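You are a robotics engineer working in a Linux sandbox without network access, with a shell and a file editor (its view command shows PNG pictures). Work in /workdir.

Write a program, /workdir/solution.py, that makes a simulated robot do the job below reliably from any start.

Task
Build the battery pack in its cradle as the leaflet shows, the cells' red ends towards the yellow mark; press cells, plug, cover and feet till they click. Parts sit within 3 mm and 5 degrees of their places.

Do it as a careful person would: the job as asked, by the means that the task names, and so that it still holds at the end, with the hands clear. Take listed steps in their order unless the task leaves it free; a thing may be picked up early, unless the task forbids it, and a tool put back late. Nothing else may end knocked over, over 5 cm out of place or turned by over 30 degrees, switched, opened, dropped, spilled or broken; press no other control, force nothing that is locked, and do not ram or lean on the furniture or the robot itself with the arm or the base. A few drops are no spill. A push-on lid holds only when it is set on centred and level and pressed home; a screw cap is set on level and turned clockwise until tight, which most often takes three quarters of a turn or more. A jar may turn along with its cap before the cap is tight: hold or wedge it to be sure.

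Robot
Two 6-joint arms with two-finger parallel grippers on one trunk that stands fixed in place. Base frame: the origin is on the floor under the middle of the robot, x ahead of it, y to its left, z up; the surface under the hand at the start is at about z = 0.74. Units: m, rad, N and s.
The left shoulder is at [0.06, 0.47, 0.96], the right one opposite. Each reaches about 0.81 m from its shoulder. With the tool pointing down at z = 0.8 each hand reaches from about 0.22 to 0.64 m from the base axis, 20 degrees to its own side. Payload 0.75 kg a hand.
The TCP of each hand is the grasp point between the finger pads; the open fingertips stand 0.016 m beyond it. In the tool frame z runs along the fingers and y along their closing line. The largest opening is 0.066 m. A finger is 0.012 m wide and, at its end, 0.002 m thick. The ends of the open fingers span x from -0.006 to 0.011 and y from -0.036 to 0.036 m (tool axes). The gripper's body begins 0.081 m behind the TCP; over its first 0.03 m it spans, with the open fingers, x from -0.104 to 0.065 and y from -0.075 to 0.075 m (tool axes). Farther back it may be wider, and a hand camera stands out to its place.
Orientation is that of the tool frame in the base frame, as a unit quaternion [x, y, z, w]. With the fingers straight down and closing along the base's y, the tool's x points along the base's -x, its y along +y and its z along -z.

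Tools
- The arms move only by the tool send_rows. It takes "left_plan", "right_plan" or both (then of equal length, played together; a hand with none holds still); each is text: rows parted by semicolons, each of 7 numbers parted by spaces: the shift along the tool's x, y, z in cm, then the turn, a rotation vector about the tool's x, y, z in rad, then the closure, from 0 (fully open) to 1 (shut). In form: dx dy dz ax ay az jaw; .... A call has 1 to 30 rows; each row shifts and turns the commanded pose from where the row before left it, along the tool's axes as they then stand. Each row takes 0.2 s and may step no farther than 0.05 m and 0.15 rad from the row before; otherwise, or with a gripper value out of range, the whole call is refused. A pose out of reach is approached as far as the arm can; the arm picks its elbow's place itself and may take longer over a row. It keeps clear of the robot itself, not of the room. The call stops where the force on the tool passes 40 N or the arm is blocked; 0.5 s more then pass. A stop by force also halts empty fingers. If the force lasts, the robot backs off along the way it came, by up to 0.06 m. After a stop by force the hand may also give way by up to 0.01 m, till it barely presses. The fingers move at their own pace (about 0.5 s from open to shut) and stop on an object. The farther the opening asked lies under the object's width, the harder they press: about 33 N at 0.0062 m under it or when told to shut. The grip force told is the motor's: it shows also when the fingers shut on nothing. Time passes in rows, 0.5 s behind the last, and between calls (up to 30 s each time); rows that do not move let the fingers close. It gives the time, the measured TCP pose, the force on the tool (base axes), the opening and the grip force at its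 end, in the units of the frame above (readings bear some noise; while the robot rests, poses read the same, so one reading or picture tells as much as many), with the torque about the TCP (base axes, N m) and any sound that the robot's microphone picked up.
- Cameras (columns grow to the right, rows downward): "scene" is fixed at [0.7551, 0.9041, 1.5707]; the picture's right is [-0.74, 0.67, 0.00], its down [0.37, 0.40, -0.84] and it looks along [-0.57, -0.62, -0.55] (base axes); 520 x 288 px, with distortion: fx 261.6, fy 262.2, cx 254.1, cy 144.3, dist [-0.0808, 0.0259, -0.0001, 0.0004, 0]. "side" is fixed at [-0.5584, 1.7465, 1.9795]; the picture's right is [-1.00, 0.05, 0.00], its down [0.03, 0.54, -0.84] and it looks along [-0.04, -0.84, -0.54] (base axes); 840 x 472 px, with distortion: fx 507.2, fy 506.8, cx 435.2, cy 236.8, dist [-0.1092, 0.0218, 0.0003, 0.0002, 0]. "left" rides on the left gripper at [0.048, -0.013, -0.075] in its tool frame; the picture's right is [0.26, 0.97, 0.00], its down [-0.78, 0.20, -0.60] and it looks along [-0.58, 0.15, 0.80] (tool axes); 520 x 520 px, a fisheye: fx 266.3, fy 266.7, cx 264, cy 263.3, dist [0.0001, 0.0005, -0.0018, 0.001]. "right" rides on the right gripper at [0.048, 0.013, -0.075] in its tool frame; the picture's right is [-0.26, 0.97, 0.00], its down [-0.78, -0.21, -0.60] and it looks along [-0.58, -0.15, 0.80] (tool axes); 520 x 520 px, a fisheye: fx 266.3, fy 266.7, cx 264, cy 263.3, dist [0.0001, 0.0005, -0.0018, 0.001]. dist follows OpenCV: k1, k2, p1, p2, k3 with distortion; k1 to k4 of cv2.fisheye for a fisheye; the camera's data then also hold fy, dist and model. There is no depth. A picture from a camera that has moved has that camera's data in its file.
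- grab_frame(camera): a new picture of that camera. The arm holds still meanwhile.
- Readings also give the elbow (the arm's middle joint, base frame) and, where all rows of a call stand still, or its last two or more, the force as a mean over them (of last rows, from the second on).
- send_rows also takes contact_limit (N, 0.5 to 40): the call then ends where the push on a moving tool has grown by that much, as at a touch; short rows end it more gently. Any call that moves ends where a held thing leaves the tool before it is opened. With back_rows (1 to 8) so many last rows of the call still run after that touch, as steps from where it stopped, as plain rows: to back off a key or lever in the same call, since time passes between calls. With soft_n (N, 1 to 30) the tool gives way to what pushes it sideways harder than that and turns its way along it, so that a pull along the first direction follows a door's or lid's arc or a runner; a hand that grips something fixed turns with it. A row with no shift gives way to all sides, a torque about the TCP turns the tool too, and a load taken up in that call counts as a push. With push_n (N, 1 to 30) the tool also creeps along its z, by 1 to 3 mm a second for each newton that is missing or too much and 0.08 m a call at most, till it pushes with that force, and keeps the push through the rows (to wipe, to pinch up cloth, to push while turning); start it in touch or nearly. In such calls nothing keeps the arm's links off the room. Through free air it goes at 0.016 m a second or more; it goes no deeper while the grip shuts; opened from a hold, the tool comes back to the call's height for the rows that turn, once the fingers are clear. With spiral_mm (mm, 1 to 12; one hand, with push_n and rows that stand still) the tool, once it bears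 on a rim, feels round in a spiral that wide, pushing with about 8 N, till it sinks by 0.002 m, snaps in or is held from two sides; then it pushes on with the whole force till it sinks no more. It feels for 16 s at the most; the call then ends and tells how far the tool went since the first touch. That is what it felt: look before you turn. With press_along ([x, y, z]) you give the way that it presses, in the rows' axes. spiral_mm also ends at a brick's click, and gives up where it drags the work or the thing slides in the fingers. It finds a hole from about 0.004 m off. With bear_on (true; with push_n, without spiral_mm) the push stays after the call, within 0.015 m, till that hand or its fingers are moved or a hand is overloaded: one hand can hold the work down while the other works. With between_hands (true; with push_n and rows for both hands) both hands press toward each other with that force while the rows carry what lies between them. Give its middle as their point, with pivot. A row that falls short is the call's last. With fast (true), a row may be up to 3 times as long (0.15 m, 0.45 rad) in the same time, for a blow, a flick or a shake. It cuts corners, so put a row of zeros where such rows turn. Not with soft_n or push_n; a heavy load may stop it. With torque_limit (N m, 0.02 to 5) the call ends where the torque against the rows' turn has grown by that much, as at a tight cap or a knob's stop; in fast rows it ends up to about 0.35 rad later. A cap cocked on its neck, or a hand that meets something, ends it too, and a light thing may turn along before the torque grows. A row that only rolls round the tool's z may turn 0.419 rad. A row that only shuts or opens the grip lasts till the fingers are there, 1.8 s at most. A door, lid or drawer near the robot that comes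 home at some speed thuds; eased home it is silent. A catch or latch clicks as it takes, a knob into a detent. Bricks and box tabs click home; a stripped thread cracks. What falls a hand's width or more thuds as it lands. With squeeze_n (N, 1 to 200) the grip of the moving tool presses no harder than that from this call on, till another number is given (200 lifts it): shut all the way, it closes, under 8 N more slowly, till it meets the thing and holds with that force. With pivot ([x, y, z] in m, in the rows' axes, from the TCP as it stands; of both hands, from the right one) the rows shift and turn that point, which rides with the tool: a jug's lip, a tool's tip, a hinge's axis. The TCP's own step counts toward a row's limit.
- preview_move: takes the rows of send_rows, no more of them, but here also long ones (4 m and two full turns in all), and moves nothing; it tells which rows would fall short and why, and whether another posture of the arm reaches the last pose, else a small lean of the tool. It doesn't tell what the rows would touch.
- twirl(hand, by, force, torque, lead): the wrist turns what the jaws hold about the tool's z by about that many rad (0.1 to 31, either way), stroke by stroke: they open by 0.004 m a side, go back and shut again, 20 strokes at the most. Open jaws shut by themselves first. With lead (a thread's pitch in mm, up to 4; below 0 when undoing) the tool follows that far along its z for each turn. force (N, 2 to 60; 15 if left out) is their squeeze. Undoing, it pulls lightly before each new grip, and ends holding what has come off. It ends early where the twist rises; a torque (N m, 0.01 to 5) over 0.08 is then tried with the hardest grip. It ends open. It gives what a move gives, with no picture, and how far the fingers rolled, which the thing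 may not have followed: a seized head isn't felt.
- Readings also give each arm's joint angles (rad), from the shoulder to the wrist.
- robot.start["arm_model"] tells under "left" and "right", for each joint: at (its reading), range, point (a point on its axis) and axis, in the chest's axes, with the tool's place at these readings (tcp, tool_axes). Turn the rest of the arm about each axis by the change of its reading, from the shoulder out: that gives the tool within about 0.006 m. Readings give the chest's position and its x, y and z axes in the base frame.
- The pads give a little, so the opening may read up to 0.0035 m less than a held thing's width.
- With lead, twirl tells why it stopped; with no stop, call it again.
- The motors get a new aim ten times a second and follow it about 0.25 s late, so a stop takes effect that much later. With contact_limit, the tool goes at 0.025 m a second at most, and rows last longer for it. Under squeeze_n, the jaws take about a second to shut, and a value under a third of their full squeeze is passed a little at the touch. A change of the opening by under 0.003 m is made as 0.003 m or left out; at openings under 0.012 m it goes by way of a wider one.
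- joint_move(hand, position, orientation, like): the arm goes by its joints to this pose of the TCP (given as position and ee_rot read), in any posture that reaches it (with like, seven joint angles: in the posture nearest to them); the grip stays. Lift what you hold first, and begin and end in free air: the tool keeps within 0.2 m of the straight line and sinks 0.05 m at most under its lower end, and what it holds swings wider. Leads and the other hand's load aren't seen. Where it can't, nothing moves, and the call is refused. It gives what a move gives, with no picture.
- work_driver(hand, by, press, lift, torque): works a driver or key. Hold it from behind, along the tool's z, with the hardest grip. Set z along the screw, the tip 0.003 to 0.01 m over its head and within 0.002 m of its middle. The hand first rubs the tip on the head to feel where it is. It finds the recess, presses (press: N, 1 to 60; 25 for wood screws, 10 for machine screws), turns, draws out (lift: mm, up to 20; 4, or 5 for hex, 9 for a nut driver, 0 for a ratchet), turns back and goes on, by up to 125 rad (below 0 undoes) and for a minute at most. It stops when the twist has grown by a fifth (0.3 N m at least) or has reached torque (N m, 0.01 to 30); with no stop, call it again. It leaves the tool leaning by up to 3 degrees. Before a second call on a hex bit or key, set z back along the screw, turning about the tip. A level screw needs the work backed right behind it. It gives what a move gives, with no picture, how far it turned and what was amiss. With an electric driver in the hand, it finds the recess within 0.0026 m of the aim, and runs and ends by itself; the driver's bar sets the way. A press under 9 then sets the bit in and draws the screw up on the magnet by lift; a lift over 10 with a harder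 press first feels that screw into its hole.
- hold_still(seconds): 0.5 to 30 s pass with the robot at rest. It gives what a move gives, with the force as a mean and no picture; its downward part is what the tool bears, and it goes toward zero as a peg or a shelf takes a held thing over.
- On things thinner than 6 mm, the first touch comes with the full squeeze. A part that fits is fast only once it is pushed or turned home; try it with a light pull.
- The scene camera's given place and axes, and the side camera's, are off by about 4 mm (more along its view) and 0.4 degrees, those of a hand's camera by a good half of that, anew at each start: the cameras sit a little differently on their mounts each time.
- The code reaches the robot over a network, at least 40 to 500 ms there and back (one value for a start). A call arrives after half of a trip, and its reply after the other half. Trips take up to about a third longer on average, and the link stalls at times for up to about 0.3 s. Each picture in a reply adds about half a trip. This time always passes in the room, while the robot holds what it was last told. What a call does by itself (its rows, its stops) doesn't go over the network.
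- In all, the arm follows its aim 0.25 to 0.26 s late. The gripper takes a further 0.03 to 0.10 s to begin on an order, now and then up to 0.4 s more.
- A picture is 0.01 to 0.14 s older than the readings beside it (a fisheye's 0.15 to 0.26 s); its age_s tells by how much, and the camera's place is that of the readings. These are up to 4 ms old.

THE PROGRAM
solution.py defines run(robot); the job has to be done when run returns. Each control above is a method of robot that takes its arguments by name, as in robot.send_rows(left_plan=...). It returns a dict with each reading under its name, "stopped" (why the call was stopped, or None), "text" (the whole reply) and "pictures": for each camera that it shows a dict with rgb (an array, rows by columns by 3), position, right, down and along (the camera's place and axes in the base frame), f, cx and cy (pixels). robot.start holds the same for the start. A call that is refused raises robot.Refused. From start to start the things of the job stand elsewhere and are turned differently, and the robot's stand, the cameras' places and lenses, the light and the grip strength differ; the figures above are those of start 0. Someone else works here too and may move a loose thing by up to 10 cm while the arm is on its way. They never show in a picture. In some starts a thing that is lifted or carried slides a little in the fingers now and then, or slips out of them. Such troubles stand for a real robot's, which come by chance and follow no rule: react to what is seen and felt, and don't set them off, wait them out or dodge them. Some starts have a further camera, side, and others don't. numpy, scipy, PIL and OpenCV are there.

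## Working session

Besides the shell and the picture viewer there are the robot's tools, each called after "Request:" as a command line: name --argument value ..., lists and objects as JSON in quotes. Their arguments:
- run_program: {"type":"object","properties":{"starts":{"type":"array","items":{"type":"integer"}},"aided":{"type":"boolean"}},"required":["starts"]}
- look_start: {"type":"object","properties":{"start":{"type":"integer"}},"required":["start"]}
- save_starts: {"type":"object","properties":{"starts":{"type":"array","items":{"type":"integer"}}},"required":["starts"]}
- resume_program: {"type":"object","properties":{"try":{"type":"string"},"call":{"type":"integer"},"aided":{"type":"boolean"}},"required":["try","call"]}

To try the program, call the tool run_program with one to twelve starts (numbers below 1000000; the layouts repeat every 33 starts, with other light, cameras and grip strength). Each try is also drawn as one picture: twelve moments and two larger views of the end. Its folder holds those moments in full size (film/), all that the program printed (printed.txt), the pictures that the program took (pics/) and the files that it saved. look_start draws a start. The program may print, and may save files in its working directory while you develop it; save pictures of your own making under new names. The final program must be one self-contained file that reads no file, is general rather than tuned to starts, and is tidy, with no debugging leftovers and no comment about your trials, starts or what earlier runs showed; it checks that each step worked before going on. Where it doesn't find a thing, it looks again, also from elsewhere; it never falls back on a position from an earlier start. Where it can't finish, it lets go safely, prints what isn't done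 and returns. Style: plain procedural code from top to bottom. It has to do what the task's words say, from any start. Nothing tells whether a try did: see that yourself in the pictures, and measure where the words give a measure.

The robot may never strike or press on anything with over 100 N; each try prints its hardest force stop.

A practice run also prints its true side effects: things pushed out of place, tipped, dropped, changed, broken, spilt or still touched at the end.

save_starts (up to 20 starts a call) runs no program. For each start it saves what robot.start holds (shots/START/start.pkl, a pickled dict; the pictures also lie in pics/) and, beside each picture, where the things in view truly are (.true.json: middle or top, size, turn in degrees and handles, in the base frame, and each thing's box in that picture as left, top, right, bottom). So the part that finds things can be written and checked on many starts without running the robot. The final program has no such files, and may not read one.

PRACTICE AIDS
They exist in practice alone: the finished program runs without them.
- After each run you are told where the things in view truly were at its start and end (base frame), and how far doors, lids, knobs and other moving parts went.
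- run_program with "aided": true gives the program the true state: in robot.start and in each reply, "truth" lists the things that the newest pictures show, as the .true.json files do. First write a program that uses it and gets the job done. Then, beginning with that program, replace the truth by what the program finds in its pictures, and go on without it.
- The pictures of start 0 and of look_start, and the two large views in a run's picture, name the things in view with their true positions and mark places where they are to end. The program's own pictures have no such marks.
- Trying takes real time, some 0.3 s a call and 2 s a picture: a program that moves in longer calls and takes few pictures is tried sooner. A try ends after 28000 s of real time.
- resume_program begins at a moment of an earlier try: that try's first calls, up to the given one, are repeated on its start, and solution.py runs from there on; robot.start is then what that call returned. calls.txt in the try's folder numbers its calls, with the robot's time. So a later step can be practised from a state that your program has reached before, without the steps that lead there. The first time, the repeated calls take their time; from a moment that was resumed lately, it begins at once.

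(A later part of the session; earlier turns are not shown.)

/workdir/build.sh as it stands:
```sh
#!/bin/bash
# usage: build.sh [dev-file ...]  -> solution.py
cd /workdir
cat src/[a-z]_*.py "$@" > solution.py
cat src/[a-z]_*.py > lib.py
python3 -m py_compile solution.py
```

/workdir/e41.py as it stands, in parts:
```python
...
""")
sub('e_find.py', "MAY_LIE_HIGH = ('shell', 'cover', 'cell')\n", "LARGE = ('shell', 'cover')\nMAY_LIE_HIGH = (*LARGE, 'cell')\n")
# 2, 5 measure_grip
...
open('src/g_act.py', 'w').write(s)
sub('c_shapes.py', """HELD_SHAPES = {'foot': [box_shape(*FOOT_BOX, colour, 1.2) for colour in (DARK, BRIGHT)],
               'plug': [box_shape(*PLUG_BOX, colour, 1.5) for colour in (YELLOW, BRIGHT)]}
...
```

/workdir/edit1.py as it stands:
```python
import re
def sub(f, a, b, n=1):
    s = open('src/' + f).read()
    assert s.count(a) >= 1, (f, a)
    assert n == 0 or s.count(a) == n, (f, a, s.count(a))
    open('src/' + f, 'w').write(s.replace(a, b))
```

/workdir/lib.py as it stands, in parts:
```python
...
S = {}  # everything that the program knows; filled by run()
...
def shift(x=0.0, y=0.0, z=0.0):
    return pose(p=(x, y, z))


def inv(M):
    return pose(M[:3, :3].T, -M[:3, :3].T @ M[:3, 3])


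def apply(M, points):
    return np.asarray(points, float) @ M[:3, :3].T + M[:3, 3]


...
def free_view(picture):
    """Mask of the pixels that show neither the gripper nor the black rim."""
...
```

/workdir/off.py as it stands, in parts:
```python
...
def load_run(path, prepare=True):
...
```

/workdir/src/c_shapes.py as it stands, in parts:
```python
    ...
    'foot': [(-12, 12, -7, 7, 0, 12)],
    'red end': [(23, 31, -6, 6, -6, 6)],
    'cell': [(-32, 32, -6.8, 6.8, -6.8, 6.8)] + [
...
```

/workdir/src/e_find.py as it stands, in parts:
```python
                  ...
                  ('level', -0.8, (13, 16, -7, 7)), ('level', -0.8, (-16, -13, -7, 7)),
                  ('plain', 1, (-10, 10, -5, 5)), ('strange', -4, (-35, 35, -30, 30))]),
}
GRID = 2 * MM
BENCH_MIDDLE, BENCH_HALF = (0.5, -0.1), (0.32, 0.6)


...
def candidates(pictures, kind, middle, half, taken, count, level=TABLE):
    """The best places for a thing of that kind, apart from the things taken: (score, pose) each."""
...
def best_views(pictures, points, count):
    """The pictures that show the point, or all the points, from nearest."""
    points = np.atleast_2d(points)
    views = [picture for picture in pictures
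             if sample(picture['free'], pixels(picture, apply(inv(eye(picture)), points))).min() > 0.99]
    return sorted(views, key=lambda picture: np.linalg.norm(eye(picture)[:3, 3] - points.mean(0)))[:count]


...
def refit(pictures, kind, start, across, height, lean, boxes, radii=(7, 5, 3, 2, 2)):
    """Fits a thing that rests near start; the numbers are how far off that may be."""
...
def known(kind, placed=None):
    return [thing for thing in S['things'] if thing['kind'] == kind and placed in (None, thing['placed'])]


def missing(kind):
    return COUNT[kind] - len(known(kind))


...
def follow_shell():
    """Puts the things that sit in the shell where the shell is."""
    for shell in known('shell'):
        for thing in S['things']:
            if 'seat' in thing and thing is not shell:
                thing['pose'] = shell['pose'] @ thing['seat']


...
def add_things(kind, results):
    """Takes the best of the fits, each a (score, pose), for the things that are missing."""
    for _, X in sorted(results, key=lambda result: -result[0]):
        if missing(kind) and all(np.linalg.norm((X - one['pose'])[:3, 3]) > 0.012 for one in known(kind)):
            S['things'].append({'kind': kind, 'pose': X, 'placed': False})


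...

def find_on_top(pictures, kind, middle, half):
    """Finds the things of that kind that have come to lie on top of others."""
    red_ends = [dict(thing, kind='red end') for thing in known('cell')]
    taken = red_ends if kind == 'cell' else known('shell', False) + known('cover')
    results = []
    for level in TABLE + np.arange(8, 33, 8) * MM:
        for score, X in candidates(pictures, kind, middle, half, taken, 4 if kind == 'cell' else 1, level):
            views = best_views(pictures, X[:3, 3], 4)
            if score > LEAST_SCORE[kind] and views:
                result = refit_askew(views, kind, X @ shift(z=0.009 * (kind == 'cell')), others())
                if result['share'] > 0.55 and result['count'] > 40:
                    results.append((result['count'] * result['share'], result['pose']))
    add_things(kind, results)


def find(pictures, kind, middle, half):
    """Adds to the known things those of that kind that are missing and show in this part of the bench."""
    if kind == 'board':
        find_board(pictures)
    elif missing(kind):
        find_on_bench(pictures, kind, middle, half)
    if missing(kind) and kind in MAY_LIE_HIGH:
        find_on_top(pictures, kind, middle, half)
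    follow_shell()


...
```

View /workdir/v/a.png

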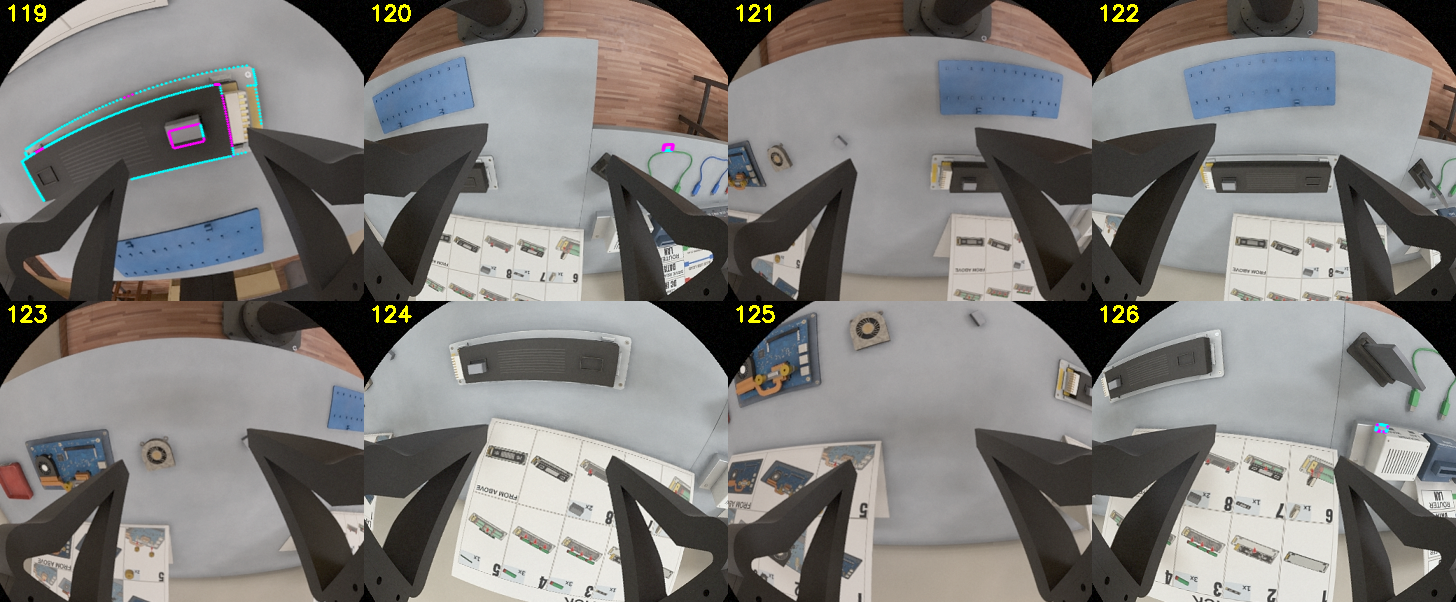

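```bash
cd /workdir && cat > e44.py <<'EOF'
from edit1 import sub
sub('e_find.py', """('strange', -4, (-35, 35, -30, 30))]),
""", """('strange', -4, (-35, 35, -30, 30))]),
    'foot on cover': (12, [('plain', 1, (-10, 10, -5, 5)),
                           ('dark', 0.25, (-12, 12, 9, 13)), ('dark', 0.25, (-12, 12, -13, -9)),
                           ('dark', 0.25, (14, 18, -7, 7)), ('dark', 0.25, (-18, -14, -7, 7))]),
""")
sub('c_shapes.py', """    'red end':""", """    'foot on cover': [(-12, 12, -7, 7, 0, 12)],
    'red end':""")
sub('e_find.py', """def find(pictures""", '''def find_on_cover(pictures, cover):
    """Finds the feet that lie on the cover, in its frames or beside them."""
    top, results = apply(cover['pose'], [0, 0, 0.0162]), []
    for score, X in candidates(pictures, 'foot on cover', top[:2], (0.12, 0.12), known('foot'), 2, top[2]):
        views = best_views(pictures, X[:3, 3], 4)
        if score > 1.55 and (np.abs(apply(inv(cover['pose']), X[:3, 3])[:2]) < (0.11, 0.029)).all():
            fits = [refit(views, 'foot', shift(z=z) @ X, 0.003, 0.001, 0.03, (), (4, 3, 2, 2)) for z in (0, 0.004)]
            results.append((score, max(fits, key=lambda result: result['count'])['pose']))
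    add_things('foot', results)


def find(pictures''')
sub('e_find.py', """        find_on_top(pictures, kind, middle, half)
    follow_shell()""", """        find_on_top(pictures, kind, middle, half)
    for cover in known('cover', True) if missing(kind) and kind == 'foot' else ():
        find_on_cover(pictures, cover)
    follow_shell()""")
EOF
./py e44.py && ./build.sh && cat > tcover.py <<'EOF'
from off import *
import sys
for run in sorted(sum([glob.glob(g) for g in sys.argv[1:]], [])):
    try: d = load_run(run, False)
    except Exception: continue
    for l in open(run + '/notes.txt'):
        if 'SURVEY' not in l: continue
        i = int(l.split('|')[1].split(']')[0]); P = d['pics'][i - 7:i + 1]
        things = P[-1]['things']
        if not any(t['kind'] == 'cover' and t['placed'] for t in things): continue
        for p in P: p['smooth'] = cv2.GaussianBlur(p['rgb'].astype(np.float32), (0, 0), 0.7); p['free'] = free_view(p)
        S['things'] = [t for t in things if t['kind'] != 'foot']; cover, = known('cover')
        top = apply(cover['pose'], [0, 0, 0.0162])
        c = candidates(P, 'foot on cover', top[:2], (0.12, 0.12), [], 3, top[2])
        find_on_cover(P, cover)
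        print(run[5:], i, sum(t['kind'] == 'foot' and t['placed'] for t in things), [(round(float(s), 2), *apply(inv(cover['pose']), X[:3, 3])[:2].round(3).tolist()) for s, X in c], [(apply(inv(cover['pose']), t['pose'][:3, 3]) * 1000 - [0, 0, 16.2]).round(1).tolist() for t in known('foot')], flush=True)
        for p in P: p.pop('smooth'); p.pop('free'); p.pop('layers', 0)
EOF
timeout 550 ./py tcover.py 'runs/041*' 'runs/035*' 'runs/039*' | cut -c1-190; cat b0.txt
```

```text
035_start147 135 1 [(1.97, 0.076, 0.002), (1.25, -0.07, 0.034), (1.25, -0.048, 0.032)] [[76.2, 1.6, 0.3]]
035_start147 149 2 [(1.99, -0.078, 0.0), (1.97, 0.078, -0.0), (1.25, -0.078, 0.034)] [[-78.8, 0.1, 0.3], [77.2, -0.3, 1.8]]
035_start148 128 2 [(1.99, -0.08, -0.001), (1.97, 0.078, 0.001), (1.27, -0.056, 0.032)] [[-79.3, -0.3, 1.7], [77.0, 0.8, 0.4]]
035_start149 107 0 [(1.32, -0.0, 0.03), (1.3, 0.046, 0.03), (1.29, -0.06, -0.038)] []
035_start149 117 0 [(1.33, -0.0, 0.03), (1.31, 0.048, 0.03), (1.3, -0.058, -0.038)] []
035_start149 127 0 [(1.32, -0.0, 0.03), (1.3, 0.048, 0.03), (1.28, -0.06, -0.038)] []
035_start149 139 0 [(1.31, 0.046, 0.03), (1.3, -0.0, 0.03), (1.27, -0.06, -0.04)] []
035_start149 170 2 [(1.99, -0.078, -0.0), (1.98, 0.078, 0.0), (1.3, -0.058, -0.038)] [[-77.7, 0.0, 0.4], [78.7, 0.0, 0.0]]
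035_start150 132 2 [(1.95, -0.078, -0.002), (1.94, 0.078, -0.0), (1.26, -0.02, 0.028)] [[-77.4, -0.9, 1.0], [78.7, 0.5, 0.8]]
035_start151 127 2 [(2.0, -0.078, -0.001), (1.99, 0.078, 0.001), (1.25, 0.078, 0.033)] [[-78.3, 0.5, 0.5], [78.8, 0.2, 1.0]]
035_start152 133 2 [(1.99, 0.078, -0.0), (1.97, -0.078, 0.0), (1.26, -0.082, 0.032)] [[77.6, 0.6, 0.4], [-78.9, 0.6, 0.1]]
035_start154 128 1 [(1.95, 0.078, -0.001), (1.27, -0.048, 0.032), (1.27, -0.018, 0.032)] [[78.7, -0.4, 0.8]]
035_start154 142 1 [(1.95, 0.078, 0.001), (1.28, -0.05, 0.032), (1.27, -0.07, 0.031)] [[77.9, -0.3, 0.6]]
035_start154 156 1 [(1.96, 0.078, -0.001), (1.28, -0.062, 0.031), (1.27, -0.024, 0.032)] [[78.4, 0.4, 0.0]]
035_start154 170 1 [(1.96, 0.078, -0.001), (1.27, -0.062, 0.031), (1.27, -0.022, 0.032)] [[77.8, 0.1, 0.3]]
035_start154 184 1 [(1.94, 0.078, -0.001), (1.27, -0.068, 0.031), (1.26, -0.026, 0.032)] [[77.9, -0.3, 0.9]]
035_start154 203 2 [(1.99, -0.078, 0.001), (1.95, 0.078, 0.001), (1.27, -0.072, 0.033)] [[-77.7, 1.1, 0.8], [77.7, 1.1, 0.5]]
035_start155 132 2 [(1.99, -0.078, -0.002), (1.99, 0.078, -0.0), (1.27, -0.02, 0.03)] [[-78.1, -0.6, 1.0], [78.3, 0.2, 0.8]]
035_start159 115 0 [(1.25, 0.046, 0.032), (1.25, 0.074, 0.028), (1.25, -0.076, 0.032)] []
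035_start159 145 2 [(1.99, -0.08, -0.001), (1.97, 0.076, -0.001), (1.25, 0.08, 0.029)] [[-79.3, 0.1, 0.5], [76.9, -0.0, 0.4]]
035_start165 160 2 [(1.98, -0.078, -0.001), (1.97, 0.078, -0.001), (1.26, -0.08, 0.031)] [[-78.1, -0.3, 1.5], [78.1, -0.4, 0.6]]
035_start166 143 2 [(1.97, -0.078, -0.0), (1.95, 0.078, 0.0), (1.28, -0.006, 0.032)] [[-77.5, 0.2, -0.1], [78.3, 0.4, 0.1]]
039_start167 138 2 [(1.98, -0.08, -0.001), (1.95, 0.076, -0.001), (1.3, -0.066, -0.038)] [[-78.7, -0.2, 0.5], [77.6, 0.2, 0.2]]
039_start168 149 2 [(1.97, 0.078, -0.001), (1.97, -0.078, -0.001), (1.25, 0.06, 0.031)] [[77.7, 0.6, -0.0], [-77.9, -0.2, 1.0]]
039_start169 114 0 [(1.29, -0.064, -0.038), (1.27, -0.084, 0.032), (1.27, 0.012, 0.032)] []
039_start169 139 2 [(2.0, 0.078, -0.0), (1.99, -0.078, 0.0), (1.31, -0.064, -0.038)] [[78.2, -0.0, 0.4], [-78.1, 0.1, 0.8]]
039_start170 129 2 [(1.99, -0.078, -0.0), (1.99, 0.078, 0.0), (1.26, -0.082, 0.032)] [[-78.0, 0.2, 0.1], [78.4, -0.1, 0.8]]
039_start171 131 1 [(1.97, 0.08, 0.001), (1.27, -0.091, 0.032), (1.26, -0.005, 0.032)] [[79.7, 0.6, 0.2]]
039_start171 150 2 [(2.0, -0.078, 0.001), (1.98, 0.078, 0.001), (1.27, -0.091, 0.032)] [[-78.1, 0.7, 1.0], [78.1, 0.7, 0.4]]
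039_start182 130 2 [(1.99, -0.08, 0.0), (1.97, 0.076, -0.0), (1.28, -0.066, -0.038)] [[-79.3, 0.3, 1.3], [77.4, 0.6, -0.6]]
039_start186 142 1 [(1.98, 0.078, 0.0), (1.26, -0.04, 0.032), (1.26, -0.066, 0.032)] [[78.4, 0.5, 0.5]]
039_start186 156 2 [(1.98, -0.078, -0.0), (1.98, 0.078, 0.0), (1.26, -0.07, 0.034)] [[-78.2, -0.1, 1.0], [78.0, 0.3, 0.1]]
039_start187 160 2 [(1.99, -0.078, -0.0), (1.98, 0.078, 0.0), (1.28, -0.064, 0.032)] [[-77.9, 0.5, 0.7], [78.1, 0.2, 0.7]]
039_start187 168 2 [(1.99, -0.078, -0.001), (1.97, 0.078, -0.001), (1.27, -0.022, 0.03)] [[-78.2, -0.3, 0.2], [77.5, 0.3, 0.5]]
039_start190 134 2 [(1.99, -0.078, 0.0), (1.97, 0.078, -0.0), (1.25, -0.072, 0.034)] [[-78.1, 0.2, 0.5], [77.6, 0.3, 0.6]]
039_start191 117 2 [(1.99, -0.08, 0.0), (1.98, 0.076, -0.0), (1.28, -0.014, -0.038)] [[-79.9, 0.5, 0.3], [76.4, 0.2, 1.0]]
039_start192 170 2 [(1.98, -0.08, 0.0), (1.97, 0.076, -0.0), (1.25, 0.04, 0.028)] [[-79.2, -0.6, 0.1], [76.7, -0.4, 0.0]]
041_start172 127 2 [(2.0, -0.078, 0.001), (1.98, 0.078, 0.001), (1.26, -0.07, 0.033)] [[-77.8, 0.4, 0.4], [78.3, 0.3, 0.8]]
041_start174 112 2 [(1.99, 0.076, 0.0), (1.99, -0.08, -0.0), (1.31, 0.048, -0.048)] [[76.2, 0.2, 0.1], [-79.9, 0.1, -0.0]]
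041_start175 120 0 [(1.42, -0.08, -0.03), (1.32, 0.074, -0.03), (1.31, 0.044, -0.048)] []
041_start175 145 2 [(1.99, -0.078, -0.0), (1.99, 0.078, 0.0), (1.43, -0.072, -0.03)] [[-78.7, 0.3, 0.3], [78.0, 0.2, -0.9]]
041_start176 146 2 [(1.98, -0.078, 0.001), (1.95, 0.078, -0.001), (1.26, -0.066, 0.028)] [[-77.6, 1.3, 0.4], [78.3, 0.5, 0.7]]
041_start177 123 1 [(1.98, 0.078, -0.0), (1.33, 0.086, -0.036), (1.31, -0.028, -0.048)] [[77.7, 0.6, -0.1]]
041_start177 137 2 [(2.0, 0.078, -0.0), (2.0, -0.078, 0.0), (1.34, 0.088, -0.037)] [[78.0, 0.3, 1.0], [-77.9, 0.6, 0.4]]
041_start179 144 1 [(1.95, 0.078, 0.001), (1.27, -0.036, 0.032), (1.27, -0.014, 0.032)] [[78.6, 0.4, 0.4]]
041_start179 158 2 [(1.97, -0.078, 0.001), (1.94, 0.078, -0.001), (1.28, -0.038, 0.032)] [[-78.4, 0.9, 0.3], [78.3, 1.1, 0.2]]
041_start180 139 1 [(1.96, 0.076, -0.0), (1.26, -0.052, 0.032), (1.25, -0.07, 0.036)] [[76.7, 0.6, 0.5]]
041_start180 158 2 [(1.98, -0.078, -0.002), (1.97, 0.078, -0.0), (1.28, -0.072, 0.03)] [[-78.0, 0.2, 0.8], [78.2, -0.4, 1.3]]
041_start181 127 0 [(1.92, 0.076, 0.004), (1.28, -0.024, 0.032), (1.27, -0.054, 0.032)] [[76.9, 4.2, 3.1]]
041_start181 153 1 [(1.45, 0.072, 0.002), (1.27, -0.038, 0.032), (1.27, -0.012, 0.032)] []
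041_start181 167 1 [(1.45, 0.078, 0.002), (1.26, -0.036, 0.032), (1.26, -0.006, 0.032)] []
041_start181 181 1 [(1.48, 0.078, 0.002), (1.28, -0.038, 0.032), (1.27, -0.016, 0.032)] []
041_start181 195 1 [(1.46, 0.078, 0.002), (1.27, -0.048, 0.032), (1.27, -0.028, 0.032)] []
041_start181 209 1 [(1.46, 0.078, 0.002), (1.27, -0.042, 0.032), (1.27, -0.022, 0.032)] []
041_start181 223 1 [(1.47, 0.078, 0.002), (1.27, -0.038, 0.032), (1.26, -0.058, 0.032)] []
041_start181 237 1 [(1.45, 0.078, 0.002), (1.27, -0.04, 0.032), (1.27, -0.018, 0.032)] []
041_start181 251 1 [(1.44, 0.078, 0.002), (1.27, -0.048, 0.032), (1.27, -0.028, 0.032)] []
041_start181 265 1 [(1.46, 0.078, 0.002), (1.27, -0.038, 0.032), (1.26, -0.014, 0.032)] []
041_start181 279 1 [(1.45, 0.078, 0.002), (1.27, -0.032, 0.032), (1.27, -0.07, 0.032)] []
041_start181 293 1 [(1.45, 0.078, 0.002), (1.27, -0.042, 0.032), (1.26, -0.018, 0.032)] []
041_start181 307 1 [(1.46, 0.078, 0.002), (1.27, -0.042, 0.032), (1.27, -0.012, 0.032)] []
041_start184 122 2 [(1.99, -0.078, -0.001), (1.98, 0.078, 0.001), (1.26, -0.08, 0.031)] [[-77.9, 0.3, 0.5], [78.7, 0.1, 1.2]]
041_start185 137 2 [(1.98, 0.078, -0.0), (1.98, -0.078, 0.0), (1.26, -0.084, 0.034)] [[77.9, 0.2, 0.6], [-78.2, 0.6, 0.3]]
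0 0 ok ce>1 ce>1 ce>2 sh>6 sh:5 24s
0 3 ok ce>2 sh>10 sh:6 9s
0 5 ok ce>1 ce>2 sh>8 sh:6 13s
```

```bash
cd /workdir; ps aux | grep -v grep | grep "bench\|python" | head; cat b0.txt; sed -i 's/if score > 1.55 and/if score > 1.65 and/' src/e_find.py; ./build.sh; cat build.sh py
```

```text
agent    32538  0.0  0.0   7696  3232 ?        S    23:41   0:00 timeout 1500 ./py bench.py 0 3 1
0 0 ok ce>1 ce>1 ce>2 sh>6 sh:5 24s
0 3 ok ce>2 sh>10 sh:6 9s
0 5 ok ce>1 ce>2 sh>8 sh:6 13s
#!/bin/bash
# usage: build.sh [dev-file ...]  -> solution.py
cd /workdir
cat src/[a-z]_*.py "$@" > solution.py
cat src/[a-z]_*.py > lib.py
python3 -m py_compile solution.py
#!/bin/bash
cd /workdir; PYTHONPATH=/workdir:$PYTHONPATH exec python3 "$@"
```

```bash
cd /workdir && timeout 250 ./py tsmoke.py runs/034_start126 2>&1 | tail -22; awk 'length > 120' src/*.py; python3 -m pyflakes lib.py 2>&1 | head; ./build.sh dev/trace.py; cat b0.txt
```

```text
True {'holder': 1, 'shell': 1, 'cover': 1, 'cell': 6, 'board': 1, 'plug': 1, 'foot': 2} 27.992828785
0.43457165811853377 left
hash 44.898464246 51730.27 488010
cell 0.0007902 left False
plug 12.144209 right True
foot 2.1648332 right True
board 0.1690888 left False
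move 18 47.27323701
move 15 23.1672284
move 15 1.81539631
move 14 -0.38165734
False
move 12 12.49891954
move 12 -5.21521329
2 False
behind [np.False_, np.False_] []
park cell left 2.0 [-0.22  0.13]
park cell left 2.9 [ 0.16 -0.09]
park cell left 7.0 [-0.1   0.09]
{'holder': (1, 0), 'shell': (1, 0), 'cover': (1, 0), 'cell': (6, 3), 'board': (1, 0), 'plug': (1, 0), 'foot': (2, 0)}
python3.13: No module named pyflakes
0 0 ok ce>1 ce>1 ce>2 sh>6 sh:5 24s
0 3 ok ce>2 sh>10 sh:6 9s
0 5 ok ce>1 ce>2 sh>8 sh:6 13s
0 13 ok ce>2 ce>2 ce>4 ce>15 sh>14 sh:11 18s
0 14 ok ce>2 ce>2 ce>3 fo>41 sh>2 sh:1 17s
0 18 ok ce>4 sh>33 sh:8 8s
```

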